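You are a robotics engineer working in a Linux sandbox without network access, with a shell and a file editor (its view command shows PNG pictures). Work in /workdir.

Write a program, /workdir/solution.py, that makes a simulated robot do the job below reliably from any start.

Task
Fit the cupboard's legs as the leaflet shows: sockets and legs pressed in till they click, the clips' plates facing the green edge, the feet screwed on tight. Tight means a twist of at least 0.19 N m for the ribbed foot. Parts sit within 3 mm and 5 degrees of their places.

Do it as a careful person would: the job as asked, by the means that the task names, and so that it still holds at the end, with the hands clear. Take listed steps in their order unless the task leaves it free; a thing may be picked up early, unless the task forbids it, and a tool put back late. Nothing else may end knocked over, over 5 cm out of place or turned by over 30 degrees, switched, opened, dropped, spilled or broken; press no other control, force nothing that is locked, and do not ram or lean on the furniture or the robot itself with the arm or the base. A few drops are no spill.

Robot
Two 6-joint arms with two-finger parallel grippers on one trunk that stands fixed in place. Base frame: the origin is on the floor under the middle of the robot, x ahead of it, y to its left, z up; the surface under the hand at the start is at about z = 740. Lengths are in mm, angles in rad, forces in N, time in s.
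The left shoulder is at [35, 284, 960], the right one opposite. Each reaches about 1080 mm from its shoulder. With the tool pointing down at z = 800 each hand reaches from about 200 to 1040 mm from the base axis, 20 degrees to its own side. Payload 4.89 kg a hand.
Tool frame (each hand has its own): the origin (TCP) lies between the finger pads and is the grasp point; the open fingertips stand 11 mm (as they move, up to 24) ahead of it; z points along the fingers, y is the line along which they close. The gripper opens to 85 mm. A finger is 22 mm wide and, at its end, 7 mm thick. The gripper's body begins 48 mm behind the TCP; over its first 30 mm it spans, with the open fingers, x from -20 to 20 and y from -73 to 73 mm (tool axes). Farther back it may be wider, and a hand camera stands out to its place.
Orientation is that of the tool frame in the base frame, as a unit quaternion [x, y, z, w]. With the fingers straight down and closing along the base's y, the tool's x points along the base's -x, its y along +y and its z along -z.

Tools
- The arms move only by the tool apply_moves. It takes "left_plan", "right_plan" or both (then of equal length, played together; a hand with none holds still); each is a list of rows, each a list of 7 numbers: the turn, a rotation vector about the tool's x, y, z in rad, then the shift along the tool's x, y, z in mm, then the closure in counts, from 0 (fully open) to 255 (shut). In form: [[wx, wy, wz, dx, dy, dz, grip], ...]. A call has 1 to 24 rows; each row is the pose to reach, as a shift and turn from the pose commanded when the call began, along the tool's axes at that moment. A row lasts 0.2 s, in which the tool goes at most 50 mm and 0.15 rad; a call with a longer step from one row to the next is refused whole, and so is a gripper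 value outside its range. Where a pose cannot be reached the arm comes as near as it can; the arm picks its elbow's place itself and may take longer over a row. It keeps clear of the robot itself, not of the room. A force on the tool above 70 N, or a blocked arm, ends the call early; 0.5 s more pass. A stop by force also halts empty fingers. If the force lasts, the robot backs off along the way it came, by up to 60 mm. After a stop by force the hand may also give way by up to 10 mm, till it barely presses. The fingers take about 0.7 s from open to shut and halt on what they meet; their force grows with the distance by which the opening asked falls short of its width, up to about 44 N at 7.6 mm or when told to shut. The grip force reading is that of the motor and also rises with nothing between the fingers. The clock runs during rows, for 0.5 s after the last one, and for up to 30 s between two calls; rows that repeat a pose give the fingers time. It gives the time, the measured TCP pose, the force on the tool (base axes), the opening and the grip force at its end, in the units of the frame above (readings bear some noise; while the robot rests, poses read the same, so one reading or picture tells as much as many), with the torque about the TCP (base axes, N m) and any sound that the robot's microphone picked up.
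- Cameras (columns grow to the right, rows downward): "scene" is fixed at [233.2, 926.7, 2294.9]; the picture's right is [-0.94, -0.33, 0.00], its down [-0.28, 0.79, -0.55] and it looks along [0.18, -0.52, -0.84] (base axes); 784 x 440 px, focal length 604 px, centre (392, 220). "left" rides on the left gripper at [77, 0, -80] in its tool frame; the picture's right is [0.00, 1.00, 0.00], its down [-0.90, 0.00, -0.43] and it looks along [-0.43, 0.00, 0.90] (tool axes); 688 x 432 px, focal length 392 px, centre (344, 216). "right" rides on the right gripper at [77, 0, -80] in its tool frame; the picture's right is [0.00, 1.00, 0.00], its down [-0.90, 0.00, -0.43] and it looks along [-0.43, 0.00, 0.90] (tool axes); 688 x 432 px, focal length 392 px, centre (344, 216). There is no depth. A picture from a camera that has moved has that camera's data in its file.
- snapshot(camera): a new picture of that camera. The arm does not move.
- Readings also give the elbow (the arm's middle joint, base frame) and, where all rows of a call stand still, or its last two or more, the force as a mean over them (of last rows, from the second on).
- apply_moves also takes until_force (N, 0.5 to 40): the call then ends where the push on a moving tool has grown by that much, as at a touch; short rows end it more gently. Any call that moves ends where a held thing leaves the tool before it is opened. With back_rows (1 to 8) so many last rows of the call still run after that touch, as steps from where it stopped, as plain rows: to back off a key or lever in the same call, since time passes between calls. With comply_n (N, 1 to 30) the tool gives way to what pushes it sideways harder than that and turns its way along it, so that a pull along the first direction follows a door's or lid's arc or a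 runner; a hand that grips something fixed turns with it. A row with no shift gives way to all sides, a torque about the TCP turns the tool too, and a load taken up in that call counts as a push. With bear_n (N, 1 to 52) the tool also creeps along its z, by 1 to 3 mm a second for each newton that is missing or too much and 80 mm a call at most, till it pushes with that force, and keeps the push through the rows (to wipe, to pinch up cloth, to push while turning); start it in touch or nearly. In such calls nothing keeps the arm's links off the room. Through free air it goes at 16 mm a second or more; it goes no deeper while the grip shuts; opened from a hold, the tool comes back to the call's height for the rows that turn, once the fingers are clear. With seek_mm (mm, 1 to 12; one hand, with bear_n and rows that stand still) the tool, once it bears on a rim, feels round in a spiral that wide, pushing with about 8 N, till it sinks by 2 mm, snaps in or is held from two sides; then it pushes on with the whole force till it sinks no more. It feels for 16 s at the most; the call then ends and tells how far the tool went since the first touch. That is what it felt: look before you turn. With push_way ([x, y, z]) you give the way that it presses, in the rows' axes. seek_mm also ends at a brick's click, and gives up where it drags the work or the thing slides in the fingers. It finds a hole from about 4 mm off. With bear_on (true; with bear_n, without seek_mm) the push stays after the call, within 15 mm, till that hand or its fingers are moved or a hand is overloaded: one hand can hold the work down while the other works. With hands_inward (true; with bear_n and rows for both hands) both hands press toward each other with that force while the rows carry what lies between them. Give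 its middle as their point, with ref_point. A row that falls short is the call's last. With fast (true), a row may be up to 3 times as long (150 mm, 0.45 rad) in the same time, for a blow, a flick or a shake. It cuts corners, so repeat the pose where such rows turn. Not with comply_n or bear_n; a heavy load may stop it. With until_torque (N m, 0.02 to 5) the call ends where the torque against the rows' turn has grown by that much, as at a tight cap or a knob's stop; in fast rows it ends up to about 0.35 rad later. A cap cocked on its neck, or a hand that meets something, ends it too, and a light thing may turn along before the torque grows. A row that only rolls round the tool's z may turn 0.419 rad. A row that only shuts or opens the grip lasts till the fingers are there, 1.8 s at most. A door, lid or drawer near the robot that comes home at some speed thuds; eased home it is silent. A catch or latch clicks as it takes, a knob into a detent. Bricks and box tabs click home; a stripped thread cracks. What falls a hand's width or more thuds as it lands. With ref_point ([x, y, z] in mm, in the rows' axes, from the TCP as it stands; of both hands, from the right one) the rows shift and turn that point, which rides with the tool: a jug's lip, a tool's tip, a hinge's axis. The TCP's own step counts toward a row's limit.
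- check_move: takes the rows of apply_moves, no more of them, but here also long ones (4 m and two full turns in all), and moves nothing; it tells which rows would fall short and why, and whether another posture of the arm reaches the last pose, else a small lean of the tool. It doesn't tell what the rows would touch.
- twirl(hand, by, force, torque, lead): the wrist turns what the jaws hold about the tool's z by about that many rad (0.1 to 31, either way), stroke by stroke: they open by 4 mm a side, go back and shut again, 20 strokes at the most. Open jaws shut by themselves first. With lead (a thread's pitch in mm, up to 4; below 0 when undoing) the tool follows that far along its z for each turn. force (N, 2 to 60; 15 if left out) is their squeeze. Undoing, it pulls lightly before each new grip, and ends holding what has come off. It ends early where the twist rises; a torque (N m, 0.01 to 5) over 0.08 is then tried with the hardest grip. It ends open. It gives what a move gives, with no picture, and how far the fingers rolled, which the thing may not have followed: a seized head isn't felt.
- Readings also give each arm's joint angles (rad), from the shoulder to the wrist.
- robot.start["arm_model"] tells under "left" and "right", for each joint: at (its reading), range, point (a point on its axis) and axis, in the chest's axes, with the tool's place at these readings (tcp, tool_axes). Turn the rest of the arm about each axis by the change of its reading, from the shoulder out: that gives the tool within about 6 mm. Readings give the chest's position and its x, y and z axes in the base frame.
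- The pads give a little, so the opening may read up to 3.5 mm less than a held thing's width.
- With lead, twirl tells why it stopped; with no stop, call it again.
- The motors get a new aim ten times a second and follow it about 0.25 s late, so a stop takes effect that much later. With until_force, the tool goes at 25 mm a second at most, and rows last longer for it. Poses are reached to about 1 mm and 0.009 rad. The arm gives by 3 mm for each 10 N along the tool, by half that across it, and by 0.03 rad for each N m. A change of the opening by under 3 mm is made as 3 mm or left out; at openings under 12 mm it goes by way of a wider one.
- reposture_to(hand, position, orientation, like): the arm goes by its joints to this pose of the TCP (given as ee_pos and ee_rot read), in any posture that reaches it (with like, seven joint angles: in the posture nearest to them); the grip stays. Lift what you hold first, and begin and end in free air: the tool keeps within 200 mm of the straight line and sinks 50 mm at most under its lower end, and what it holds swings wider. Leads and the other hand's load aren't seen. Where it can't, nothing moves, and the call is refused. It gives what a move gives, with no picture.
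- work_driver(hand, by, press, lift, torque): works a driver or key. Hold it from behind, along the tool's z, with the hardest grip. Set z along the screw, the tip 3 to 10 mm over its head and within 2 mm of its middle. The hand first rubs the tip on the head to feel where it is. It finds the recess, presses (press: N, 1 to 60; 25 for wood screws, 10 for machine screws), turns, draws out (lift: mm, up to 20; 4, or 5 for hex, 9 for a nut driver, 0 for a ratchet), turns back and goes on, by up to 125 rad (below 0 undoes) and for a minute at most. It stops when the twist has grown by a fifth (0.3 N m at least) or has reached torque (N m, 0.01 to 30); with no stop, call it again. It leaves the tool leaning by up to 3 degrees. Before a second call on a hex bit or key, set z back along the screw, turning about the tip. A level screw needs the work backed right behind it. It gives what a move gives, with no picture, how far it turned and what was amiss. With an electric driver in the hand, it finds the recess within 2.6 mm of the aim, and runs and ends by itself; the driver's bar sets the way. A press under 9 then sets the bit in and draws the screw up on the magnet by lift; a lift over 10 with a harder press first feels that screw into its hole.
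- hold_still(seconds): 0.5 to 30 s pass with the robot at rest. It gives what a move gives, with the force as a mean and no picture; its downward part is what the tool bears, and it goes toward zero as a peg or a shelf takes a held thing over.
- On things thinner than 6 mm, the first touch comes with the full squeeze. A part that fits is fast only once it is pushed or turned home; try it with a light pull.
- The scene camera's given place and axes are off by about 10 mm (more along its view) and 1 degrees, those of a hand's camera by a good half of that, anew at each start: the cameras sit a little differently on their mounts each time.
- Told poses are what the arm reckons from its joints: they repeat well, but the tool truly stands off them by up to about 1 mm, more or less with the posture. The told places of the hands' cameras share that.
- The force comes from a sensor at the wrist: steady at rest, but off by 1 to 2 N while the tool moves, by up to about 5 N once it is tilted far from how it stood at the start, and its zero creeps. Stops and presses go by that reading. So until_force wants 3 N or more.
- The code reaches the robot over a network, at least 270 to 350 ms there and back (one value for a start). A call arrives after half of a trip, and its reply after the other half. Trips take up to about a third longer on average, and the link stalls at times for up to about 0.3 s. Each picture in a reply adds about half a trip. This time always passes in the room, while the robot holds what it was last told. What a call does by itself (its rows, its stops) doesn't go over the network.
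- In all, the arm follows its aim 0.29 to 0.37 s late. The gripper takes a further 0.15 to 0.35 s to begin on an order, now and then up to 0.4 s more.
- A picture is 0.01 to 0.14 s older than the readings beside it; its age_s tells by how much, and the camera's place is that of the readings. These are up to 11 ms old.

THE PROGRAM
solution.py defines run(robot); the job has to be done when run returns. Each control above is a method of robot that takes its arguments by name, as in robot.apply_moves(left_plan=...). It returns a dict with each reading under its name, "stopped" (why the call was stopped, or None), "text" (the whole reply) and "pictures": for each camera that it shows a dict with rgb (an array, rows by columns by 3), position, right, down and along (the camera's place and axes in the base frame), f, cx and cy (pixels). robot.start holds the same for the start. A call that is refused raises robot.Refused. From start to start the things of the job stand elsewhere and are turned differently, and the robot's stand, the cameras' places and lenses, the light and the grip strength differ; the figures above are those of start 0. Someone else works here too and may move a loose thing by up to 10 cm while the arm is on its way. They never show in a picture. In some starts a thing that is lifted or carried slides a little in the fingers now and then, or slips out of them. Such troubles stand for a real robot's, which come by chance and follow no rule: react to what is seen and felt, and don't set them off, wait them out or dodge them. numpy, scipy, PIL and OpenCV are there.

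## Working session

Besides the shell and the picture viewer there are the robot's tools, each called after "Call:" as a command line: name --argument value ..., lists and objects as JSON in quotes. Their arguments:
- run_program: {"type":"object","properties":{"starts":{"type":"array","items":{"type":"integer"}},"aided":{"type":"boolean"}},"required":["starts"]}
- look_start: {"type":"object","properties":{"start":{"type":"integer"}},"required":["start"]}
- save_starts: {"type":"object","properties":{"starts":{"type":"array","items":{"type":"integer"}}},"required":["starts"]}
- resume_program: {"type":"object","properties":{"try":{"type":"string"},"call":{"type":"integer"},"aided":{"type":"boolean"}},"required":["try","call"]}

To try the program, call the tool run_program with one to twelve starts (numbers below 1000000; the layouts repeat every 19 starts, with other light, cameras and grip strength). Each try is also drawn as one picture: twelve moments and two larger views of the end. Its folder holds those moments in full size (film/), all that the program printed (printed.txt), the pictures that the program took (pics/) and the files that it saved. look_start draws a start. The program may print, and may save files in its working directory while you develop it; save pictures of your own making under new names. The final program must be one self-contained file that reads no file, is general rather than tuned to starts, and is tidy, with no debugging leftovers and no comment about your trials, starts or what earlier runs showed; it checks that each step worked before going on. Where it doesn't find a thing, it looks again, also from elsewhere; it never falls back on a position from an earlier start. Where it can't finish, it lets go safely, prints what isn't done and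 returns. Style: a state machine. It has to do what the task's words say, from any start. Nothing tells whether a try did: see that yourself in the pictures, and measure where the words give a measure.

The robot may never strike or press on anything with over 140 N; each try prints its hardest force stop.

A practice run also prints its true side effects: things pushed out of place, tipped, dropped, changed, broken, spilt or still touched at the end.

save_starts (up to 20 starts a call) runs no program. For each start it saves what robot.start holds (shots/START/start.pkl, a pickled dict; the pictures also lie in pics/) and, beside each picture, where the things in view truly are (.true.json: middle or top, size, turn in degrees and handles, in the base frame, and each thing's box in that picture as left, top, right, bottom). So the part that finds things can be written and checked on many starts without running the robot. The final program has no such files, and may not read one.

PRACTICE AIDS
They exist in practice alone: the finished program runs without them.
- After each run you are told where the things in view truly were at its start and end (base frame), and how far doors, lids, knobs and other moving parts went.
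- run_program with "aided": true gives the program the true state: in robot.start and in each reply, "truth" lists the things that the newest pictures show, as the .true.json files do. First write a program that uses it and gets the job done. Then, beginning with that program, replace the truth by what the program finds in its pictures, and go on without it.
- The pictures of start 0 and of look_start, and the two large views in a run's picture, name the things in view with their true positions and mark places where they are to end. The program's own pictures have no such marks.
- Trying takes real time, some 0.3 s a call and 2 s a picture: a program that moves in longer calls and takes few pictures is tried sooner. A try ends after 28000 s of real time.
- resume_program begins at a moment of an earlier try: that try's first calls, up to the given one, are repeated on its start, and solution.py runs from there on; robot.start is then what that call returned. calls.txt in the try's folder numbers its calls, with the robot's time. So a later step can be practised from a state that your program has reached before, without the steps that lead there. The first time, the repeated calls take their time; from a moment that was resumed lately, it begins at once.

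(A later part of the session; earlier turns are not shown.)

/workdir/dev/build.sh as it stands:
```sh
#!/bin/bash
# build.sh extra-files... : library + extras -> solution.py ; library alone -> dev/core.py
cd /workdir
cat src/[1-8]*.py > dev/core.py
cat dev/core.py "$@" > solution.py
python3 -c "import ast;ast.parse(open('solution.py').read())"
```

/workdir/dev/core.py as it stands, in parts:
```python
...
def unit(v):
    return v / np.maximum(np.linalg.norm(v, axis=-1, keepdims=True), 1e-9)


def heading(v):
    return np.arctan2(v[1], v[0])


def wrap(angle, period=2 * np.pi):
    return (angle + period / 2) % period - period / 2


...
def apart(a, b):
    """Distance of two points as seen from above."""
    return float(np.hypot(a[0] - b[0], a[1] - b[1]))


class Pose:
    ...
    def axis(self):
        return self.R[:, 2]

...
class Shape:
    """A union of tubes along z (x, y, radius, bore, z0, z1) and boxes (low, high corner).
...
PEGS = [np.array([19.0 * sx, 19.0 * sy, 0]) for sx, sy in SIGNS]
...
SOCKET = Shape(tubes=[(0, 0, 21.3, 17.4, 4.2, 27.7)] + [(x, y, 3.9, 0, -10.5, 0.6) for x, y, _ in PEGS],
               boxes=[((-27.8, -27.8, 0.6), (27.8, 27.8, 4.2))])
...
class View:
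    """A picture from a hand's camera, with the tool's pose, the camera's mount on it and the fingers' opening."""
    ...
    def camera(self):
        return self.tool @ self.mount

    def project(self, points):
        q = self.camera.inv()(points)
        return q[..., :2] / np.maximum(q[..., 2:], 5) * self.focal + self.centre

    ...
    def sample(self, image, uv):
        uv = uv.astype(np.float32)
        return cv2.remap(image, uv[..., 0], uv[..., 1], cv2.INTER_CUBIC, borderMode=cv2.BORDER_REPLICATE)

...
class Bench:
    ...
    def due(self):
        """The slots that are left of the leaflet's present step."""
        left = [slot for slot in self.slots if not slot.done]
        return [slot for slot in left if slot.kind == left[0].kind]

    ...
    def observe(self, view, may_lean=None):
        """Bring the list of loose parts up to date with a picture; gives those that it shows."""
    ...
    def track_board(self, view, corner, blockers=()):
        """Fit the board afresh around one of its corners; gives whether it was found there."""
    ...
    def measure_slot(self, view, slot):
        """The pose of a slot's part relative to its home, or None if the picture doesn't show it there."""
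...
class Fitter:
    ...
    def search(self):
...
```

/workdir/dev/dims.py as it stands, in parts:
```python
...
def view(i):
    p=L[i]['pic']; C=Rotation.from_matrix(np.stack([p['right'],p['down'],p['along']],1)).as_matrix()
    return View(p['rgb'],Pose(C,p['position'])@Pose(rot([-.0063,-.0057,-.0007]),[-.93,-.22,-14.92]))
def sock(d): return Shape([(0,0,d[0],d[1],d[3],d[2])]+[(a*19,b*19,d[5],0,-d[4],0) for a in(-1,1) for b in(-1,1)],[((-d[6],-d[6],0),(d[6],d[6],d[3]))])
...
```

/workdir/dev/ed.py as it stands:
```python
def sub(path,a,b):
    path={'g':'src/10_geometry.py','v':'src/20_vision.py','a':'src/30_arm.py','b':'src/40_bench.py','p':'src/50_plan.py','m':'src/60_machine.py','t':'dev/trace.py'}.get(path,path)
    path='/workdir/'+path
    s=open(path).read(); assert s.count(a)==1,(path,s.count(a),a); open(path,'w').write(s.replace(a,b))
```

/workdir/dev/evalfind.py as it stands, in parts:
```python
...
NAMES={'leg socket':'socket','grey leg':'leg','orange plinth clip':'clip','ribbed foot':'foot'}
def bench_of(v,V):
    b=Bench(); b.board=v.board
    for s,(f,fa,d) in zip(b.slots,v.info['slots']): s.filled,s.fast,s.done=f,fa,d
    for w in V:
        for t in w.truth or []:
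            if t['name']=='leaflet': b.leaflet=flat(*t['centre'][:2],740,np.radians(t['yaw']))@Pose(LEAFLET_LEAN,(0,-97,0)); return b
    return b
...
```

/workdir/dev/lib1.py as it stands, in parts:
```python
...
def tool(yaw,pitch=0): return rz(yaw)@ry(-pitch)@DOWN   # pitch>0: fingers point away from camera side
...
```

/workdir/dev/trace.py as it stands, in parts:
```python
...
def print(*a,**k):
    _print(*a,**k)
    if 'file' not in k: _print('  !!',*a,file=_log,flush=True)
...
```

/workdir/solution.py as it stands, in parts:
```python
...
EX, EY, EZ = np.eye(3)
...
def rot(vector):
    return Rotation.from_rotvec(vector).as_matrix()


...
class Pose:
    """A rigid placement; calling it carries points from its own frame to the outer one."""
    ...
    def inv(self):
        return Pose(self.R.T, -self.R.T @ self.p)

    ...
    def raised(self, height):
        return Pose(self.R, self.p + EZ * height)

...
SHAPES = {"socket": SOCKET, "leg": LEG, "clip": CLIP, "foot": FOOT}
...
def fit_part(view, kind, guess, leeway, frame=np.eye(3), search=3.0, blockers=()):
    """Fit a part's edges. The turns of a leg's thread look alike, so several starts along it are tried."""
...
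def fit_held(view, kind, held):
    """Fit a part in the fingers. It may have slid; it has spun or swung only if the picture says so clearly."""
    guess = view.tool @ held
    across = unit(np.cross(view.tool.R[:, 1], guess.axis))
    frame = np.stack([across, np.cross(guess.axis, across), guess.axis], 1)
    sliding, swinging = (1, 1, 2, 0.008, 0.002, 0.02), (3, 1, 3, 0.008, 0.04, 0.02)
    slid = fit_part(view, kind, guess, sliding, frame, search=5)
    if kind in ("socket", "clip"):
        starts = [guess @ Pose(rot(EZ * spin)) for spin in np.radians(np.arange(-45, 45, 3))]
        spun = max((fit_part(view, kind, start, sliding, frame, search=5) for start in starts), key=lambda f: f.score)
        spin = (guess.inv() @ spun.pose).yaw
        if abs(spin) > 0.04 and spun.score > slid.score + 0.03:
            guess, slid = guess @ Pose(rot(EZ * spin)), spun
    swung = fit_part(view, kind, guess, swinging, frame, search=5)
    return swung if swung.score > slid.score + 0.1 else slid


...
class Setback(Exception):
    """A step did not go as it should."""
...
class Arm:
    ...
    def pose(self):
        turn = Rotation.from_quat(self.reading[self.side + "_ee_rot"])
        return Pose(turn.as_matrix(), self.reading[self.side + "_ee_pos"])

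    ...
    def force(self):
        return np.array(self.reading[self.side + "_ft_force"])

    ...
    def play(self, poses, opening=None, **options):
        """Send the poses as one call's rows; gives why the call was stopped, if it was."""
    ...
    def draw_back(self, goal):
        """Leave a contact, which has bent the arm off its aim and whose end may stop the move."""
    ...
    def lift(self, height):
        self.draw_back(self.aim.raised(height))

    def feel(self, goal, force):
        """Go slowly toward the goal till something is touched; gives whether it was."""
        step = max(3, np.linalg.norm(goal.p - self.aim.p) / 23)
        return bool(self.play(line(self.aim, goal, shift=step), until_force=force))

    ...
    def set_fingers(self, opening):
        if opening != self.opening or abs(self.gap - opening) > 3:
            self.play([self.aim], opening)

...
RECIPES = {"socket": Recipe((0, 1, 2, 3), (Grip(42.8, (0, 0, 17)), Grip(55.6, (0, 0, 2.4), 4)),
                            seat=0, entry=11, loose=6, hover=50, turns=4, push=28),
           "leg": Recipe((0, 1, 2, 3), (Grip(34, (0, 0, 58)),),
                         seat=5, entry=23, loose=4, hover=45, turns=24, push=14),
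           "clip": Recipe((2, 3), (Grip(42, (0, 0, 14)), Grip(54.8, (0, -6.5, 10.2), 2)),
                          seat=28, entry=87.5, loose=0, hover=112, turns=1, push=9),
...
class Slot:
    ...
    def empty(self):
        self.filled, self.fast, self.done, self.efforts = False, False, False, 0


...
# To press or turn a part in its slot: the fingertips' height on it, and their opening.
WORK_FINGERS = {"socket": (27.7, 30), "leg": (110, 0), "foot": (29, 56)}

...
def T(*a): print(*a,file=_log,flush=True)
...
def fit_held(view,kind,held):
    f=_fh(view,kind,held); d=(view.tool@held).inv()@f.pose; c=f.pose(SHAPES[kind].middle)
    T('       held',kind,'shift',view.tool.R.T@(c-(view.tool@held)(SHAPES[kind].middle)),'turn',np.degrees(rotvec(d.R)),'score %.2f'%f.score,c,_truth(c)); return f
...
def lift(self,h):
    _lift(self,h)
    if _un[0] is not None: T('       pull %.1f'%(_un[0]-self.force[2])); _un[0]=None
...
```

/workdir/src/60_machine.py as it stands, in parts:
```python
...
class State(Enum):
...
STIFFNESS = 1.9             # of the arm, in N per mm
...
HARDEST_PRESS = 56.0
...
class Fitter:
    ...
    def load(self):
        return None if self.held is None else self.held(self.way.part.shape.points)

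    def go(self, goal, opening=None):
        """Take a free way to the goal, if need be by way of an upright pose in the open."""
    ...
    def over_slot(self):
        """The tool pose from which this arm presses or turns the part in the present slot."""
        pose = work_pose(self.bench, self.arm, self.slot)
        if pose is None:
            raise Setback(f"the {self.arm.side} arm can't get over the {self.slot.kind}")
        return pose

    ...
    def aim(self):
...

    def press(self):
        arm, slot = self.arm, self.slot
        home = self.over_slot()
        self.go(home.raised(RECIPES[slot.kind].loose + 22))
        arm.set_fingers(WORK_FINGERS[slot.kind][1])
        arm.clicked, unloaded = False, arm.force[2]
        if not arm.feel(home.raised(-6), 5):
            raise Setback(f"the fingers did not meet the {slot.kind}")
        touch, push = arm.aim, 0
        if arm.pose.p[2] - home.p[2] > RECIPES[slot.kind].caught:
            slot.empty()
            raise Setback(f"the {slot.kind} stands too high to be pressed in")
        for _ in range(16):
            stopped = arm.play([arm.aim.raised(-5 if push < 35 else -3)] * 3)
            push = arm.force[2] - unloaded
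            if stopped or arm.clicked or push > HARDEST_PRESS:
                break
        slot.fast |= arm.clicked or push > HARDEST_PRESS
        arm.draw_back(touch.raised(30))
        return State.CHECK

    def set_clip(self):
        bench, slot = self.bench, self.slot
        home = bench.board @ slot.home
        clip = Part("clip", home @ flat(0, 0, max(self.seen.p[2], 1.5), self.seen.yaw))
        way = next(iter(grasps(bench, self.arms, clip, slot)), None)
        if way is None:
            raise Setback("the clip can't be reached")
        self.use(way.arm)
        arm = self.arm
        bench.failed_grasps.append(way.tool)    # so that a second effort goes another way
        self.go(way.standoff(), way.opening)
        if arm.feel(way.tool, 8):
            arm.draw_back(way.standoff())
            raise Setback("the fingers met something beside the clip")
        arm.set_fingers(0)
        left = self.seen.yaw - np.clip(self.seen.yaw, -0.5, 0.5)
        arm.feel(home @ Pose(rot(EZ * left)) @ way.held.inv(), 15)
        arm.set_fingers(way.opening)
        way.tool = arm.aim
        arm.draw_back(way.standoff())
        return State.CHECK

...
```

```bash
cd /workdir; cp tmp/final_v2.py solution.py; grep -h pull runs/036_*/trace.txt | awk '{printf "%s ",$2}'; echo; grep -n -A14 -E "## (SLID socket 9 deaf|FORGOT)" runs/036_start45/trace.txt | cut -c1-190 | head -80
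```

```text
1.0 0.8 0.2 8.1 1.4 0.8 0.5 0.9 0.9 0.9 0.3 1.3 0.3 1.6 0.2 0.2 0.4 -0.1 0.6 -1.5 0.7 0.6 1.0 1.9 1.1 0.8 0.8 1.0 7.9 1.1 10.2 0.5 1.0 0.6 1.0 1.3 0.8 0.6 0.8 0.4 0.7 1.8 0.7 1.0 1.1 0.6 1.5 0.4 0.0 1.4 0.8 0.7 0.7 
53:   ## SLID socket 9 deaf
54-[201s #63] INSERT right
55-       apply_moves [ 736.5 -169.4  796.1] F [ 1.1 -0.4  1.2] tw -0.04 gap 41.7 []
56-       apply_moves [ 736.8 -169.3  786. ] F [-1.1 -0.5  0.9] tw -0.15 gap 41.7 ['heard: snap']
57-       apply_moves [ 737.6 -167.9  785.7] F [-4.6 -1.8  7.2] tw -0.01 gap 41.7 []
58-       apply_moves [ 737.8 -167.5  793.6] F [-1.   1.2 -8.3] tw -0.02 gap 41.7 []
59-       pull 7.9
60-[233s #70] CHECK right
61-       look 23 miss [ 1.  -0.5 -0.3]
62-       board True [1.7 1.5 0. ] -0.28
63-       slot socket [130.  80.] [ 0.1 -0.2  0.9] yaw -0.1 ax [ -0.   -0.4 100. ]  | truth leg socket [738.0, -168.0, 767.0] yaw 91.0 tilt 0
64-[237s #73] PRESS right
65-       apply_moves [ 737.9 -167.6  810. ] F [ 0.1 -0.3  1.8] tw 0.01 gap 30.0 []
66-       apply_moves [ 737.8 -167.5  809.8] F [-2.5 -1.1 11. ] tw 0.02 gap 30.3 []
67-       apply_moves [ 738.1 -167.9  809.3] F [-5.1 -0.1 20.7] tw 0.01 gap 30.9 []
--
106:   ## FORGOT socket
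107-[332s #113] APPROACH right
108-       look 29 miss [ 0.2 -0.5 -0.2]
109-[335s #115] GRASP right
110-       apply_moves [575.2  90.6 787.1] F [0.7 0.2 0.5] tw 0.02 gap 63.3 []
111-       apply_moves [575.6  89.7 816.5] F [ 1.6 -0.6 -9.7] tw -0.02 gap 42.9 []
112-       pull 10.2
113-  !! grasp: the socket sticks in the board
114-[365s #121] RECOVER right
115-  !! find_board: sabotage
116-[368s #123] RECOVER right
117-[372s #125] FIND_BOARD right
118-       look 30 miss [ 0.9 -0.3  0.1]
119-       look 31 miss [ 1.1 -0.  -0.1]
120-       board True [-1.9  0.2  0. ] 0.12
```

```bash
cd /workdir; grep -E "^\[|##|!!|board |pull" runs/036_start43/trace.txt | cut -c1-120 | awk '/FORGOT/{f=1} /SLID socket 9 deaf/{g=12} g>0{print; g--} f&&n<60{print; n++}' | head -75
```

```text
   ## SLID socket 9 deaf
[200s #63] INSERT right
[230s #68] CHECK right
       board True [0.4 2.6 0. ] -0.12
[233s #71] PRESS right
[256s #82] CHECK right
       board False [0. 0. 0.] 0.00
  !! find_board: sabotage
[262s #85] RECOVER right
[265s #86] FIND_BOARD right
       board True [0.8 2.  0. ] 0.08
       board True [-0.  -0.2  0. ] 0.01
   ## FORGOT socket
[427s #154] APPROACH left
[430s #156] GRASP left
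       pull 8.1
  !! grasp: the socket sticks in the board
[450s #162] RECOVER left
[453s #164] FIND_BOARD left
       board True [0.9 0.6 0. ] -0.08
       board True [-0.3 -0.4  0. ] -0.08
       board True [-0.2  0.2  0. ] 0.04
       board True [-0.1 -0.3  0. ] -0.04
       board True [-0.1  0.3  0. ] 0.06
       board True [-0.3 -0.2  0. ] -0.03
       board True [0.  0.1 0. ] -0.00
       board True [ 0.  -0.2  0. ] 0.03
[463s #169] CHOOSE left
[463s #169] CHECK left
       board True [0.7 0.  0. ] 0.00
[468s #171] PRESS left
[491s #183] CHECK left
       board True [-0.5  0.3  0. ] -0.01
[497s #186] CHOOSE left
[497s #186] SURVEY left
[541s #203] CHOOSE right
[541s #203] APPROACH right
[580s #206] GRASP left
       pull 1.4
[604s #210] CARRY left
[608s #211] AIM left
       board True [ 0.2 -0.6  0. ] 0.01
[608s #212] INSERT left
[628s #217] CHECK left
       board True [-1.3  1.6  0. ] 0.07
[632s #220] PRESS left
[649s #228] CHECK left
       board True [-0.1 -0.2  0. ] -0.01
[654s #231] CHOOSE left
[654s #231] APPROACH left
[659s #233] GRASP left
       pull 0.8
[681s #238] CARRY left
[688s #240] AIM left
       board True [0.2 0.1 0. ] 0.17
   ## SLID leg 11 
[688s #241] INSERT left
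       pull 0.5
  !! the leg stopped 13 mm short of its place
[715s #246] CARRY left
[717s #247] AIM left
       board True [-1.6  1.   0. ] 0.06
[717s #248] CARRY left
[719s #249] AIM left
       board True [-0.3 -0.   0. ] 0.16
[719s #250] INSERT left
[729s #254] CHECK left
       board True [-1.3  0.8  0. ] 0.08
[734s #257] CHOOSE left
[734s #257] APPROACH left
[738s #259] GRASP left
       pull 0.9
```

```bash
cd /workdir; awk '/\[233s #71\]/{n=17} n>0{print; n--}' runs/036_start43/trace.txt | cut -c1-170; echo; awk '/SLID foot 11/{n=200} n>0{print; n--}' runs/036_start45/trace.txt | grep -E "^\[|##|!!|held|stopped in" | cut -c1-190 | head -52
```

```text
[233s #71] PRESS right
       apply_moves [ 525.4 -123.9  808.9] F [0.3 0.9 0.9] tw -0.04 gap 29.6 []
       apply_moves [ 525.3 -123.9  808.7] F [-2.6 -0.4 12.5] tw -0.03 gap 30.1 []
       apply_moves [ 525.3 -123.8  808.5] F [-5.8 -1.4 24.9] tw -0.04 gap 30.4 []
       apply_moves [ 525.2 -123.4  805.9] F [-6.5 -1.7 29. ] tw -0.05 gap 42.9 []
       apply_moves [ 525.4 -123.5  808.3] F [-12.2  -4.3  49.7] tw -0.06 gap 29.6 []
       apply_moves [ 525.3 -123.4  808.2] F [-13.4  -4.8  54.6] tw -0.03 gap 30.1 []
       apply_moves [ 525.9 -123.7  803. ] F [-10.5  -3.8  44.2] tw -0.07 gap 49.6 []
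       apply_moves [ 526.  -120.9  787.3] F [-0.8  0.5  3.4] tw -0.06 gap 33.6 ['stopped in row 1 (right hand): the held thing left the tool; the commanded pose is now th
[256s #82] CHECK right
       look 24 miss [ 0.4 -0.9  0.1]
       board False [0. 0. 0.] 0.00
  !! find_board: sabotage
[262s #85] RECOVER right
[265s #86] FIND_BOARD right
       look 25 miss [-0.4  0.3  0.1]
       look 26 miss [ 0.3 -0.1  0.1]

   ## SLID foot 11 
[1160s #390] INSERT right
  !! the foot stopped 21 mm short of its place
[1187s #395] CARRY right
[1189s #396] AIM right
       held foot shift [0.6 0.4 0.8] turn [0.3 0.  0. ] score 0.29 [ 726.7 -171.8  936.1]  | truth ribbed foot [727.0, -172.0, 926.0] yaw -105.0 tilt 0
  !! aim: the foot is not seen in the fingers
[1189s #397] RECOVER right
[1191s #398] CARRY right
[1194s #399] PUT_DOWN right
[1201s #402] CHOOSE right
[1201s #402] APPROACH right
[1206s #405] GRASP right
[1220s #409] CARRY right
[1223s #410] AIM right
       held foot shift [-0.2  0.1  0.1] turn [ 0.1 -0.1 -0. ] score 0.96 [ 728.  -173.1  934.4]  | truth ribbed foot [728.0, -173.0, 935.0] yaw -105.0 tilt 0
   ## SLID foot 14 deaf
[1223s #411] INSERT right
  !! the foot stopped 24 mm short of its place
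[1250s #416] CARRY right
[1252s #417] AIM right
       held foot shift [3.5 1.1 1.1] turn [-0.  0. -0.] score 0.25 [ 721.9 -173.9  935.7]  | truth ribbed foot [725.0, -175.0, 923.0] yaw -105.0 tilt 0
  !! aim: the foot is not seen in the fingers
[1252s #418] RECOVER right
[1254s #419] CARRY right
[1258s #420] PUT_DOWN right
[1264s #423] CHOOSE right
[1264s #423] APPROACH right
[1268s #426] GRASP right
       apply_moves [596.9 -37.9 836.7] F [-0.6  0.4  0.4] tw 0.02 gap 27.6 ['stopped in row 2 (right hand): the held thing left the tool; the commanded pose is now the']
[1283s #431] CARRY right
  !! carry: the foot has left the fingers
[1283s #431] RECOVER right
[1286s #433] SEARCH right
[1291s #436] CHOOSE right
[1291s #436] APPROACH right
[1297s #438] GRASP right
[1314s #442] CARRY right
[1317s #443] AIM right
       held foot shift [-1.3  0.  -0.2] turn [-0.1  0.  -0. ] score 0.94 [ 727.2 -174.6  935.9]  | truth ribbed foot [727.0, -174.0, 937.0] yaw -100.0 tilt 0
[1317s #444] INSERT right
[1327s #448] CHECK right
[1331s #451] SCREW right
[1429s #457] CHECK right
[1435s #460] TIGHTEN right
[1456s #470] CHECK right
[1462s #473] CHOOSE right
[1462s #473] APPROACH right
[1467s #475] GRASP right
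[1490s #479] CARRY right
[1493s #480] AIM right
       held foot shift [-0.5  0.2  1.2] turn [0.3 0.1 0.1] score 0.95 [578.3  92.1 935.2]  | truth ribbed foot [578.0, 92.0, 936.0] yaw -95.0 tilt 0
```

```bash
cd /workdir; python3 - <<'EOF'
import re,glob
for f in sorted(glob.glob('runs/0[123]*/trace.txt')):
    L=open(f).read().split('\n'); out=[]; ins=[]
    for i,l in enumerate(L):
        if re.search(r'\] PRESS',l):
            rows=[]
            for m in L[i+1:]:
                if m.startswith('['): break
                g=re.search(r'F \[\s*(\S+)\s+(\S+)\s+(\S+)\s*\].*gap (\S+)',m)
                if g: rows.append((float(g[3]),float(g[4]),'snap' in m or 'click' in m))
            if rows: out.append('%s F%.0f gap%.0f%s'%('S' if rows[0][1]>20 else 'L',max(r[0] for r in rows),max(r[1] for r in rows),'*' if any(r[2] for r in rows) else ''))
    if out: print(f.split('/')[1],'; '.join(out))
EOF
awk '/\[237s #73\]/{n=14} n>0{print; n--}' runs/036_start45/trace.txt | cut -c1-130
```

```text
019_start19 S F22 gap30*; S F19 gap30*; S F15 gap31*; S F18 gap30*; L F37 gap0*; L F35 gap0*; L F31 gap0*; L F29 gap0*
020_start20 L F28 gap0*; L F37 gap0*; L F21 gap0*; L F28 gap0*
020_start22 S F26 gap31*; L F37 gap0*; L F34 gap0*; L F32 gap0*
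020_start23 S F41 gap31*; L F35 gap0*; L F26 gap0*; L F35 gap0*
021_start20 S F21 gap31*; L F28 gap0*; L F28 gap0*; L F20 gap0*; L F28 gap0*
021_start21 L F22 gap0*
021_start22 S F26 gap30*; L F35 gap0*; L F28 gap0*; L F30 gap0*
021_start23 S F26 gap31*; L F26 gap0*; L F41 gap0*; L F27 gap0*
022_start24 S F47 gap32; L F29 gap0*; L F34 gap0*; L F62 gap0; L F21 gap0*
022_start25 L F36 gap0*; L F39 gap0*; L F20 gap0*; L F20 gap0*
022_start26 S F26 gap31*; L F25 gap0*; L F37 gap0*; L F21 gap0*; L F31 gap0*
022_start37 S F26 gap30*; L F25 gap0*; L F35 gap0*; L F28 gap0*; L F31 gap0*
023_start27 L F34 gap0*; L F26 gap0*; L F40 gap0*
023_start28 L F35 gap0*; L F39 gap0*; L F41 gap0*
023_start29 S F23 gap31*; S F30 gap31*; S F28 gap31*; L F57 gap0; L F24 gap0*; L F56 gap0
023_start30 S F23 gap31*; S F22 gap32*; L F24 gap0*; L F36 gap0*; L F41 gap0*; L F36 gap0*
027_start31 S F31 gap31*; S F25 gap31*; L F26 gap0*; L F36 gap0*; L F31 gap0*
027_start32 S F25 gap31*; L F33 gap0*; L F26 gap0*; L F24 gap0*; L F59 gap0
027_start33 L F26 gap0*; L F28 gap0*; L F34 gap0*; L F30 gap0*
027_start34 S F27 gap32*; S F30 gap31*; L F30 gap0*; L F19 gap0*; L F22 gap0*; L F34 gap0*
036_start43 S F55 gap50; S F44 gap34; S F25 gap31; S F57 gap43; S F22 gap31*; S F59 gap33; S F27 gap31*; L F32 gap0*; L F25 gap0*; L F34 gap0*
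036_start45 S F59 gap31; S F23 gap31*; S F61 gap42; L F32 gap0*; L F27 gap0*; L F30 gap0*
[237s #73] PRESS right
       apply_moves [ 737.9 -167.6  810. ] F [ 0.1 -0.3  1.8] tw 0.01 gap 30.0 []
       apply_moves [ 737.8 -167.5  809.8] F [-2.5 -1.1 11. ] tw 0.02 gap 30.3 []
       apply_moves [ 738.1 -167.9  809.3] F [-5.1 -0.1 20.7] tw 0.01 gap 30.9 []
       apply_moves [ 738.1 -167.7  809.2] F [-8.5 -0.1 30.3] tw -0.03 gap 29.7 []
       apply_moves [ 738.1 -167.7  809.1] F [-11.4  -0.7  40.1] tw 0.01 gap 29.7 []
       apply_moves [ 738.  -167.6  809.1] F [-12.7  -3.2  46.4] tw 0.0 gap 29.7 []
       apply_moves [ 738.  -167.7  809. ] F [-14.9  -1.7  52.7] tw 0.0 gap 29.7 []
       apply_moves [ 738.1 -167.7  809. ] F [-16.6  -2.1  58.9] tw 0.0 gap 29.7 []
       apply_moves [ 738.2 -168.1  840. ] F [-0.1  0.4 -0.3] tw 0.0 gap 27.9 ['stopped in row 3 (right hand): the held thing left 
[258s #85] CHECK right
       look 24 miss [ 0.1 -0.2 -0.4]
       board True [ 0.1 -0.1  0. ] -0.00
       slot socket [130.  80.] [ 0.3 -0.  -0.5] yaw 0.0 ax [  0.4  -0.3 100. ]  | truth leg socket [738.0, -168.0, 766.0] yaw 91.0
```

```bash
cd /workdir/dev; python3 - <<'EOF'
from ed import sub
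sub('v','''    if kind in ("socket", "clip"):
        starts = [guess @ Pose(rot(EZ * spin)) for spin in np.radians(np.arange(-45, 45, 3))]
''','''    for start in [guess.raised(-drop) for drop in (5, 10, 15)]:
        sunk = fit_part(view, kind, start, sliding, frame, search=5)
        if sunk.score > slid.score + 0.18:
            guess, slid = start, sunk
    if kind in ("socket", "clip"):
        starts = [guess @ Pose(rot(EZ * spin)) for spin in np.radians(np.arange(-45, 45, 3))]
''')
sub('v','''    """Fit a part in the fingers. It may have slid; it has spun or swung only if the picture says so clearly."""''',
'''    """Fit a part in the fingers. It has sunk far, spun or swung only if the picture says so clearly."""''')
sub('p','''WORK_FINGERS = {"socket": (27.7, 30), "leg": (110, 0), "foot": (29, 56)}''','''WORK_FINGERS = {"socket": (4.2, 50), "leg": (110, 0), "foot": (29, 56)}''')
s=open('/workdir/src/60_machine.py').read()
a=s.index('    def press(self):'); b=s.index('    def set_clip(self):')
s=s[:a]+'''    def press(self):
        """Push on a leg's top or a socket's plate, with the fingers shut so that they can't buckle."""
        arm, slot = self.arm, self.slot
        home, opening = self.over_slot(), WORK_FINGERS[slot.kind][1]
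        start = home.raised(RECIPES[slot.kind].loose + 25)
        self.go(start)
        arm.set_fingers(opening)
        arm.clicked, unloaded = False, arm.force[2]
        if not arm.feel(home.raised(-6), 5):
            raise Setback(f"the fingers did not meet the {slot.kind}")
        if arm.pose.p[2] - home.p[2] > RECIPES[slot.kind].caught:
            slot.empty()
            raise Setback(f"the {slot.kind} stands too high to be pressed in")
        arm.set_fingers(0)
        push = 0
        for _ in range(16):
            stopped = arm.play([arm.aim.raised(-5 if push < 35 else -3)] * 3)
            push = arm.force[2] - unloaded
            if stopped or arm.clicked or push > HARDEST_PRESS:
                break
        slot.fast |= arm.clicked or push > HARDEST_PRESS
        arm.lift(max(push, 0) / STIFFNESS)
        arm.set_fingers(opening)
        arm.draw_back(start)
        return State.CHECK

'''+s[b:]
open('/workdir/src/60_machine.py','w').write(s)
EOF
cd ..; bash dev/build.sh; cp tmp/final_v2.py solution.py; cd dev; timeout 550 python3 t12.py; cat > t14.py <<'EOF'
from views import *
import os,multiprocessing as mp
def one(run):
    out=[]
    for n,v in enumerate(load(run)):
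        if v.held is None or not v.truth or v.info['gap']>60: continue
        g=v.tool@v.held; t=min(v.truth,key=lambda t:np.linalg.norm(np.array(t['centre'])-g((0,0,20))))
        kind=[k for k in SHAPES if k==t['name'].split()[-1]]
        if not kind: continue
        kind=kind[0]; a=fit_held(v,kind,v.held); r=[a.score]
        for d in (3,6,9,13):
            b=fit_held(v,kind,v.tool.inv()@a.pose.raised(d)); r+=[np.linalg.norm(b.pose(SHAPES[kind].middle)-a.pose(SHAPES[kind].middle))]
        out.append((kind,r))
    return out
with mp.Pool(2) as P: R=sum(P.map(one,['027_start31','027_start33']),[])
for k in SHAPES: print(k); print(np.array([r for kk,r in R if kk==k]).T.round(1))
EOF
timeout 500 python3 t14.py
```

```text
socket 60 rms old 6.69 new 0.88 max [26.19  4.3 ] cpu 1.1802038222
clip 29 rms old 0.34 new 0.34 max [0.81 0.81] cpu 0.9503678286896551
('021_start23', 28, 'socket') [26.05 -2.22  0.45  0.55  1.27  1.16]
('021_start23', 29, 'socket') [26.19 -3.09  0.48  0.59  0.41  1.15]
('021_start23', 30, 'socket') [26.13 -2.6   0.51  0.62  0.98  1.14]
('021_start23', 31, 'socket') [25.15 -4.3   0.47  0.61  0.15  1.16]
socket
[[ 0.5  0.5  0.6  0.5  0.5  0.5  0.6  0.6  0.3  0.3]
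 [ 3.9  2.2  3.2  0.5  2.1  2.9  0.   2.8  3.   5.2]
 [ 5.6  1.9  6.   0.7  6.4  0.   5.9  5.4  5.   8.1]
 [ 8.4  6.7  6.1  1.9  7.7  0.   5.8  0.   7.9 11.1]
 [12.7 10.9  0.   0.5  0.   0.   0.   5.4 10.2 13.6]]
leg
[[0.7 0.9 0.9 0.9 0.7 0.8 0.7 0.7]
 [0.7 0.  0.  0.  0.3 0.  0.2 0. ]
 [0.7 0.  0.  0.  0.3 0.  0.2 0. ]
 [0.7 0.  0.  0.  0.1 0.  0.2 0. ]
 [4.2 3.1 0.  2.4 5.5 3.4 2.5 0. ]]
clip
[[0.9 0.9 1.  0.9 0.9 0.9]
 [0.  0.  0.  0.  0.  0. ]
 [0.  0.  0.  0.  0.  0. ]
 [0.  0.  0.  0.  0.  0. ]
 [0.  0.  0.  0.  0.  0. ]]
foot
[[0.9 0.9 0.9 0.9 0.9 0.9 0.9 0.9]
 [0.  0.  0.  0.1 0.  0.1 0.1 0. ]
 [0.  0.1 0.  0.1 0.  0.1 0.1 0. ]
 [0.  0.  0.  0.1 0.  0.  0.1 0. ]
 [0.  0.  0.  0.1 0.  0.1 0.1 0. ]]
```

```bash
cd /workdir/dev; cat > t15.py <<'EOF'
from views import *
import os,core
V=[]
for p in sorted(glob.glob('/workdir/runs/02[0-37]*/views.pkl')):
    for n,v in enumerate(load(os.path.basename(os.path.dirname(p)))):
        if v.held is None or not v.truth or not 38<v.info['gap']<45: continue
        c=(v.tool@v.held)((0,0,10)); t=min(v.truth,key=lambda t:np.linalg.norm(np.array(t['centre'])-c))
        if 'socket' in t['name'] and np.linalg.norm(np.array(t['centre'])-c)<15 and abs(wrap((v.tool@v.held).yaw-np.radians(t['yaw']),np.pi/2))<.05: v.t=t; V.append(v)
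V=V[::2]; pickle.dump([(v.rgb,v.focal,v.centre,v.tool,v.mount,v.info['gap'],v.held,v.t) for v in V],open('/workdir/tmp/sock.pkl','wb'))
print(len(V))
# mean contrast along circles of given radius and height, about the fitted pose
P=[fit_held(v,'socket',v.held).pose for v in V]
print('mean fit - truth (tool axes)',np.mean([v.tool.R.T@(p(SOCKET.middle)-v.t['centre']) for v,p in zip(V,P)],0))
def prof(side,z):
    out=[]
    for r in np.arange(16,23,.25):
        s=[]
        for v,p in zip(V,P):
            a=heading(p.inv()(v.camera.p))+side+np.linspace(-.6,.6,15)
            f=lambda r:v.sample(v.smooth,v.project(p(np.c_[r*np.cos(a),r*np.sin(a),0*a+z]))[None])[0]
            x,y=f(r-.15),f(r+.15); s.append(np.median(np.linalg.norm(x-y,axis=1)/((x+y).mean(1)/2+25)))
        out.append(np.median(s))
    return (np.array(out)*100).round().astype(int)
print(np.arange(16,23,.25))
for nm,side in(('near',0),('far',np.pi),('side',np.pi/2)): print(nm,prof(side,27.7))
EOF
timeout 550 python3 t15.py
```

```text
28
mean fit - truth (tool axes) [-0.5  -0.28  0.21]
[16.   16.25 16.5  16.75 17.   17.25 17.5  17.75 18.   18.25 18.5  18.75 19.   19.25 19.5  19.75 20.   20.25 20.5  20.75 21.   21.25 21.5  21.75 22.   22.25 22.5  22.75]
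near [ 2  2  2  2  2  3  9 31 34 21 16  8  3  2  2  2  2  6 15 11  8 18 22 17  8  3  2  2]
far [25 21 10  3  2  2  2  2  2  2  2  3  9 13 10  5  3  5 11 34 64 67 47 23  7  3  2  1]
side [ 4  5  8  9  7  5  5  3  3  3  3  5  6  5  4  3  3  4  7 12 10 13 11  7  5  4  5  5]
```

```bash
cd /workdir/dev; cat > t16.py <<'EOF'
from views import *
import core,multiprocessing as mp
D=pickle.load(open('/workdir/tmp/sock.pkl','rb'))
V=[]
for rgb,f,c,tool,mount,gap,held,t in D:
    v=View(dict(rgb=rgb,f=f,cx=c[0]+.5,cy=c[1]+.5),tool,mount,gap); v.held=held; v.t=t; V.append(v)
pegs=[(x,y,3.9,0,-10.5,.6) for x,y,_ in PEGS]; plate=[((-27.8,-27.8,.6),(27.8,27.8,4.2))]
M={'old':SOCKET,'ring':Shape([(0,0,21.3,19.2,4.2,27.7)]+pegs,plate,[(0,0,17.3,25.7)]),
   'ring2':Shape([(0,0,21.3,19.2,4.2,27.7)]+pegs,plate,[(0,0,17.3,26.1)]),
   'ring3':Shape([(0,0,21.3,19.2,4.2,27.7)]+pegs,plate,[(0,0,17.5,25.7)]),
   'solid':Shape([(0,0,21.3,0,4.2,27.7)]+pegs,plate,[(0,0,19.2,27.7)])}
def fh(view,kind,held):
    guess=view.tool@held
    across=unit(np.cross(view.tool.R[:,1],guess.axis)); frame=np.stack([across,np.cross(guess.axis,across),guess.axis],1)
    sliding=(1,1,2,.008,.002,.02); slid=fit_part(view,kind,guess,sliding,frame,search=5)
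    for start in [guess.raised(-d) for d in (3,6,9,12,15)]:
        s=fit_part(view,kind,start,sliding,frame,search=5)
        if s.score>slid.score+MARGIN: slid=s
    return slid
def one(a):
    global MARGIN
    name,MARGIN=a; core.SHAPES['socket']=M[name]; S=[];E=[];C=[]
    for v in V:
        a=fh(v,'socket',v.held); S.append(a.score); E.append(v.tool.R.T@(a.pose(SOCKET.middle)-v.t['centre'])); 
        C.append([apart(fh(v,'socket',v.tool.inv()@(v.tool@v.held).raised(d)).pose.p,a.pose.p) for d in (3,6,9,13)])
    return f'{name} {MARGIN} score {np.percentile(S,[0,50,100])} bias {np.mean(E,0)} sd {np.std(E,0)} lateral>1: {(np.array(C)>1).sum(0)} >2: {(np.array(C)>2).sum(0)}'
with mp.Pool(2) as P:
    for r in P.map(one,[('old',.18),('old',.05),('ring',.18),('ring',.05),('ring2',.05),('ring3',.05),('solid',.05),('solid',.1)]): print(r)
EOF
timeout 570 python3 t16.py
```

```text
old 0.18 score [0.46 0.54 0.71] bias [-0.49 -0.28  0.2 ] sd [0.78 0.69 0.89] lateral>1: [16 23 18 22] >2: [ 3 13 15 18]
old 0.05 score [0.5  0.6  0.71] bias [-0.97 -0.37  1.24] sd [0.83 0.7  1.21] lateral>1: [6 7 7 8] >2: [1 2 2 6]
ring 0.18 score [0.49 0.64 0.71] bias [-0.8  -0.29  0.26] sd [0.65 0.68 0.9 ] lateral>1: [11  8  7  8] >2: [0 4 5 2]
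ring 0.05 score [0.49 0.65 0.71] bias [-0.92 -0.28  0.37] sd [0.7  0.69 0.85] lateral>1: [2 2 2 3] >2: [1 1 1 1]
ring2 0.05 score [0.54 0.69 0.76] bias [-0.84 -0.29  0.3 ] sd [0.69 0.69 0.73] lateral>1: [0 0 0 0] >2: [0 0 0 0]
ring3 0.05 score [0.49 0.65 0.73] bias [-0.93 -0.29  0.37] sd [0.74 0.68 0.83] lateral>1: [3 3 3 4] >2: [0 0 0 0]
solid 0.05 score [0.61 0.73 0.84] bias [-0.95 -0.27  0.46] sd [0.85 0.68 0.69] lateral>1: [4 4 4 4] >2: [0 0 0 1]
solid 0.1 score [0.61 0.73 0.84] bias [-0.79 -0.27  0.33] sd [0.73 0.68 0.73] lateral>1: [10  8  8 11] >2: [0 0 0 0]
```

```bash
cd /workdir/dev; python3 - <<'EOF'
from ed import sub
sub('g','''SOCKET = Shape(tubes=[(0, 0, 21.3, 17.4, 4.2, 27.7)] + [(x, y, 3.9, 0, -10.5, 0.6) for x, y, _ in PEGS],
               boxes=[((-27.8, -27.8, 0.6), (27.8, 27.8, 4.2))])''','''SOCKET = Shape(tubes=[(0, 0, 21.3, 19.2, 4.2, 27.7)] + [(x, y, 3.9, 0, -10.5, 0.6) for x, y, _ in PEGS],
               boxes=[((-27.8, -27.8, 0.6), (27.8, 27.8, 4.2))], rings=[(0, 0, 17.3, 26.1)])''')
sub('v','for drop in (5, 10, 15)]','for drop in (3, 6, 9, 12, 15)]')
sub('v','slid.score + 0.18','slid.score + 0.05')
EOF
cd ..; bash dev/build.sh; cp tmp/final_v2.py solution.py; cd dev
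cat > t17.py <<'EOF'
from views import *
import os,multiprocessing as mp,importlib.util,time
sp=importlib.util.spec_from_file_location('v2','/workdir/tmp/final_v2.py'); v2=importlib.util.module_from_spec(sp); sys.modules['v2']=v2; sp.loader.exec_module(v2)
def one(run):
    out=[]
    for n,v in enumerate(load(run)):
        if v.held is None or not v.truth or v.info['gap']>60: continue
        g=v.tool@v.held; t=min(v.truth,key=lambda t:np.linalg.norm(np.array(t['centre'])-g((0,0,20))))
        kind=t['name'].split()[-1]
        if kind not in SHAPES or np.linalg.norm(g(SHAPES[kind].middle)-t['centre'])>12: continue
        t0=time.process_time(); b=fit_held(v,kind,v.held); t0=time.process_time()-t0; a=v2.fit_held(v,kind,v.held)
        e=lambda f:v.tool.R.T@(f.pose(SHAPES[kind].middle)-t['centre'])
        out.append((kind,run,n,np.r_[e(a),e(b),a.score,b.score,t0,np.degrees(wrap(np.array([a.pose.yaw,b.pose.yaw])-np.radians(t['yaw']),np.pi/2))]))
    return out
runs=[os.path.basename(os.path.dirname(p)) for p in sorted(glob.glob('/workdir/runs/02[1237]*/views.pkl'))][:12]
with mp.Pool(2) as P: R=sum(P.map(one,runs),[])
for k in SHAPES:
    A=np.array([r[3] for r in R if r[0]==k]); print(k,len(A),'median',np.median(A,0)[:9],'sd',A.std(0)[:6])
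for r in R:
    if np.linalg.norm(r[3][:3]-r[3][3:6])>1.3: print(*r)
EOF
timeout 570 python3 t17.py
```

```text
socket 32 median [-0.77 -0.14  0.27 -0.88 -0.14  0.32  0.53  0.68  1.27] sd [0.86 0.7  1.15 0.64 0.7  0.8 ]
leg 32 median [-0.51 -0.16 -1.05 -0.6  -0.16 -0.95  0.79  0.79  0.85] sd [1.37 0.6  1.07 1.39 0.59 1.15]
clip 15 median [-0.    0.29 -0.98 -0.    0.29 -0.98  0.89  0.89  0.96] sd [0.91 0.54 0.71 0.91 0.54 0.71]
foot 18 median [-0.46 -0.08 -0.17 -0.46 -0.08 -0.17  0.92  0.92  0.13] sd [0.78 0.54 0.34 0.78 0.54 0.34]
leg 021_start20 41 [ 0.27 -1.58 -0.81 -0.87 -1.41  0.8   0.81  0.73  0.85 -0.14 -0.11]
leg 021_start20 47 [-1.56  0.23 -0.58 -1.98  0.41  1.61  0.71  0.76  0.85 -5.42 -5.43]
leg 021_start22 74 [-1.39  0.3  -2.73 -1.59  0.19  0.07  0.66  0.79  0.85 14.74 14.73]
socket 021_start23 29 [-1.92  0.24  2.32 -1.62  0.19  0.98  0.48  0.6   1.3  26.19  3.2 ]
socket 021_start23 30 [-1.94  0.59  2.82 -0.41  0.54  0.52  0.51  0.73  1.31 26.13 -0.25]
socket 021_start23 31 [-2.32  0.1   2.86 -1.4   0.02  0.98  0.47  0.62  1.28 25.15 -2.48]
socket 021_start23 37 [ 0.61  0.55 -2.05 -0.85  0.32  0.56  0.47  0.71  1.27 -0.32  0.6 ]
socket 021_start23 46 [ 0.02  0.76  0.25 -1.2   0.83  1.04  0.54  0.71  1.28  0.22  1.47]
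```

```bash
cd /workdir; md5sum solution.py tmp/final_v2.py dev/core.py; awk '/^def fit_held/,/^class Finder/' src/20_vision.py; cat dev/evalfind.py
```

```text
9ca747d2f362ca863b1198d96b001e19  solution.py
9ca747d2f362ca863b1198d96b001e19  tmp/final_v2.py
307b0dce25b98f8c4919fa4094e2ea2f  dev/core.py
def fit_held(view, kind, held):
    """Fit a part in the fingers. It has sunk far, spun or swung only if the picture says so clearly."""
    guess = view.tool @ held
    across = unit(np.cross(view.tool.R[:, 1], guess.axis))
    frame = np.stack([across, np.cross(guess.axis, across), guess.axis], 1)
    sliding, swinging = (1, 1, 2, 0.008, 0.002, 0.02), (3, 1, 3, 0.008, 0.04, 0.02)
    slid = fit_part(view, kind, guess, sliding, frame, search=5)
    for start in [guess.raised(-drop) for drop in (3, 6, 9, 12, 15)]:
        sunk = fit_part(view, kind, start, sliding, frame, search=5)
        if sunk.score > slid.score + 0.05:
            guess, slid = start, sunk
    if kind in ("socket", "clip"):
        starts = [guess @ Pose(rot(EZ * spin)) for spin in np.radians(np.arange(-45, 45, 3))]
        spun = max((fit_part(view, kind, start, sliding, frame, search=5) for start in starts), key=lambda f: f.score)
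        spin = (guess.inv() @ spun.pose).yaw
        if abs(spin) > 0.04 and spun.score > slid.score + 0.03:
            guess, slid = guess @ Pose(rot(EZ * spin)), spun
    swung = fit_part(view, kind, guess, swinging, frame, search=5)
    return swung if swung.score > slid.score + 0.1 else slid


class Finder:
"""evalfind.py run [first last]: Finder against the truth on the saved views of a run."""
from views import *
import time
NAMES={'leg socket':'socket','grey leg':'leg','orange plinth clip':'clip','ribbed foot':'foot'}
def bench_of(v,V):
    b=Bench(); b.board=v.board
    for s,(f,fa,d) in zip(b.slots,v.info['slots']): s.filled,s.fast,s.done=f,fa,d
    for w in V:
        for t in w.truth or []:
            if t['name']=='leaflet': b.leaflet=flat(*t['centre'][:2],740,np.radians(t['yaw']))@Pose(LEAFLET_LEAN,(0,-97,0)); return b
    return b
def tile(v,c,parts,txt):
    im=v.rgb.copy()
    for p in parts:
        for u in v.visible_edges(p.shape,p.pose)[1]: im[int(round(u[1])),int(round(u[0]))]=(0,255,0)
    u=v.project(c); k=200/(140*v.pixels_per_mm(c))
    im=cv2.warpAffine(im,np.array([[k,0,100-k*u[0]],[0,k,100-k*u[1]]]),(200,200))
    for i,t in enumerate(txt.split('|')): cv2.putText(im,t,(2,12+12*i),0,.4,(255,0,0),1)
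    return im
if __name__=='__main__':
  tiles=[]; S={k:[] for k in SHAPES}; tt=n=0
  for run in sys.argv[1:]:
    V=load(run)
    final={v.info['side']:v.mount for v in V}; first=next(v.board for v in V if v.board)
    for i,v in enumerate(V):
        if v.held or not v.truth or v.camera.axis[2]>-.7: continue
        v.mount=final[v.info['side']]
        if i<24: v.board=V[24].board
        if run=='020_start22' and i>50 or run=='020_start20' and i>75: break
        b=bench_of(v,V); t=time.process_time(); P=b.observe(v); tt+=time.process_time()-t; n+=1
        T=[t for t in v.truth if t['name'] in NAMES]
        for p in P:
            t=min(T,key=lambda t:apart(t['centre'],p.middle),default=None); d=apart(t['centre'],p.middle) if t else 99
            odd=t and abs(t['tilt']-90*(p.kind=='leg'))>3 and not(p.kind=='clip' and t['tilt']>177)
            if not t or NAMES[t['name']]!=p.kind or d>5 or p.fallen or odd: tiles.append(tile(v,p.middle,[p],f"{run[-2:]}.{i} {p.kind} {np.degrees(tilt(p.pose.R)):.0f}|d{d:.0f} s{p.score:.2f} t{t and t['tilt']}"))
            else: S[p.kind].append((d,p.score,p.detail))
        for t in T:
            c=np.array(t['centre']); k=NAMES[t['name']]
            if any(apart(c,b.board(s.corner))<15 and s.filled for s in b.slots): continue
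            ps=resting(k,rot(EZ*np.radians(t['yaw']))@RESTS[k][0],c,t['foot_top_z'][0])
            if v.camera.inv()(c)[2]>60 and v.visible_edges(SHAPES[k],ps,b.built())[3]>.95 and not any(apart(c,p.middle)<20 for p in P): tiles.append(tile(v,c,[],f"{run[-2:]}.{i} MISS {k} t{t['tilt']}"))
  for k,e in S.items():
    e=np.array(e)
    if len(e): print(k,len(e),'err',np.percentile(e[:,0],[50,95]),'score',np.percentile(e[:,1],[1,5,50]),'close',np.percentile(e[e[:,2]>1.3,1],[0,5,50]) if (e[:,2]>1.3).any() else '')
  print(len(tiles),'odd; time/view %.2f'%(tt/n))
  if tiles: sheet(tiles[:48],8,f'/workdir/tmp/m{sys.argv[1][-2:]}.png')
```

```bash
cd /workdir/dev; cat > t18.py <<'EOF'
from evalfind import *
import core,os,multiprocessing as mp
NEW=core.SOCKET
OLD=Shape(tubes=[(0,0,21.3,17.4,4.2,27.7)]+[(x,y,3.9,0,-10.5,.6) for x,y,_ in PEGS],boxes=[((-27.8,-27.8,.6),(27.8,27.8,4.2))])
_fe=core.fit_edges; sc=[0]
def fe(*a,**k):
    f=_fe(*a,**k); sc[0]=max(sc[0],f.score); return f
core.fit_edges=fe
def one(a):
    name,run=a; core.SHAPES['socket']=dict(old=OLD,new=NEW)[name]; F=[];M=[];B=[];odd=[]
    V=load(run); final={v.info['side']:v.mount for v in V}
    for i,v in enumerate(V):
        if not v.truth or v.camera.axis[2]>-.7: continue
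        v.mount=final[v.info['side']]
        if i<24: v.board=V[24].board
        b=bench_of(v,V); T=[t for t in v.truth if t['name'] in NAMES]
        if i<36 and not v.held:
            for p in b.observe(v):
                t=min(T,key=lambda t:apart(t['centre'],p.middle)); d=apart(t['centre'],p.middle)
                if NAMES[t['name']]!=p.kind or d>6 or p.fallen: odd.append((run,i,p.kind,t['name'],round(d),round(p.score,2)))
                elif p.kind=='socket': F.append((d,p.score,p.detail,abs(np.degrees(wrap(p.pose.yaw-np.radians(t['yaw']),np.pi/2)))))
        s=[s for s in b.due() if s.filled] if b.due() else []
        if s and not v.held and np.linalg.norm(v.camera.p-b.board(s[0].home.p))<380:
            s=s[0]; b.loose=[]; sc[0]=0; b.track_board(v,s.corner); B.append(sc[0])
            if s.kind=='socket':
                sc[0]=0; r=b.measure_slot(v,s); t=min(T,key=lambda t:apart(t['centre'],b.board(s.corner)))
                if r: M.append((sc[0],np.hypot(*r.p[:2]),r.p[2]-(t['centre'][2]-766.6)))
                else: odd.append((run,i,'slot'))
    return F,M,B,odd
runs=['027_start31','027_start32','027_start33','027_start34','023_start29']
with mp.Pool(2) as P:
  for name in('old','new'):
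    R=P.map(one,[(name,r) for r in runs],1); F,M,B=(np.array(sum((r[k] for r in R),[])) for k in range(3))
    near=F[:,2]>1.3
    print(name,'found',len(F),'score',np.percentile(F[:,1],[0,5,50]),'near err',np.percentile(F[near,0],[50,100]),'yaw',np.percentile(F[near,3],[50,100]),'near score',np.percentile(F[near,1],[0,50]))
    print('   slot',len(M),np.percentile(M,[0,50,100],axis=0).T.tolist() and np.percentile(M,[0,50,100],axis=0).T.ravel(),'board',np.percentile(B,[0,5,50]),'odd',sum((r[3] for r in R),[]))
EOF
timeout 575 python3 t18.py
```

```text
old found 106 score [1.25 1.48 1.71] near err [0.92 1.89] yaw [0.21 0.78] near score [1.47 1.69]
   slot 29 [ 0.62  0.81  0.88  0.05  0.41  1.44 -1.84 -0.92  0.45] board [0.08 0.23 0.91] odd [('027_start31', 25, 'slot'), ('027_start31', 26, 'socket', 'leg socket', 9, 1.51), ('027_start31', 26, 'socket', 'leg socket', 6, 1.37), ('027_start32', 25, 'slot'), ('027_start34', 25, 'slot')]
new found 104 score [1.21 1.43 1.65] near err [1.   1.88] yaw [0.24 0.71] near score [1.46 1.66]
   slot 29 [ 0.67  0.77  0.88  0.08  0.48  0.93 -1.76 -0.81  1.89] board [0.08 0.22 0.89] odd [('027_start31', 25, 'slot'), ('027_start31', 26, 'socket', 'leg socket', 8, 1.46), ('027_start32', 25, 'slot'), ('027_start34', 25, 'slot')]
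```

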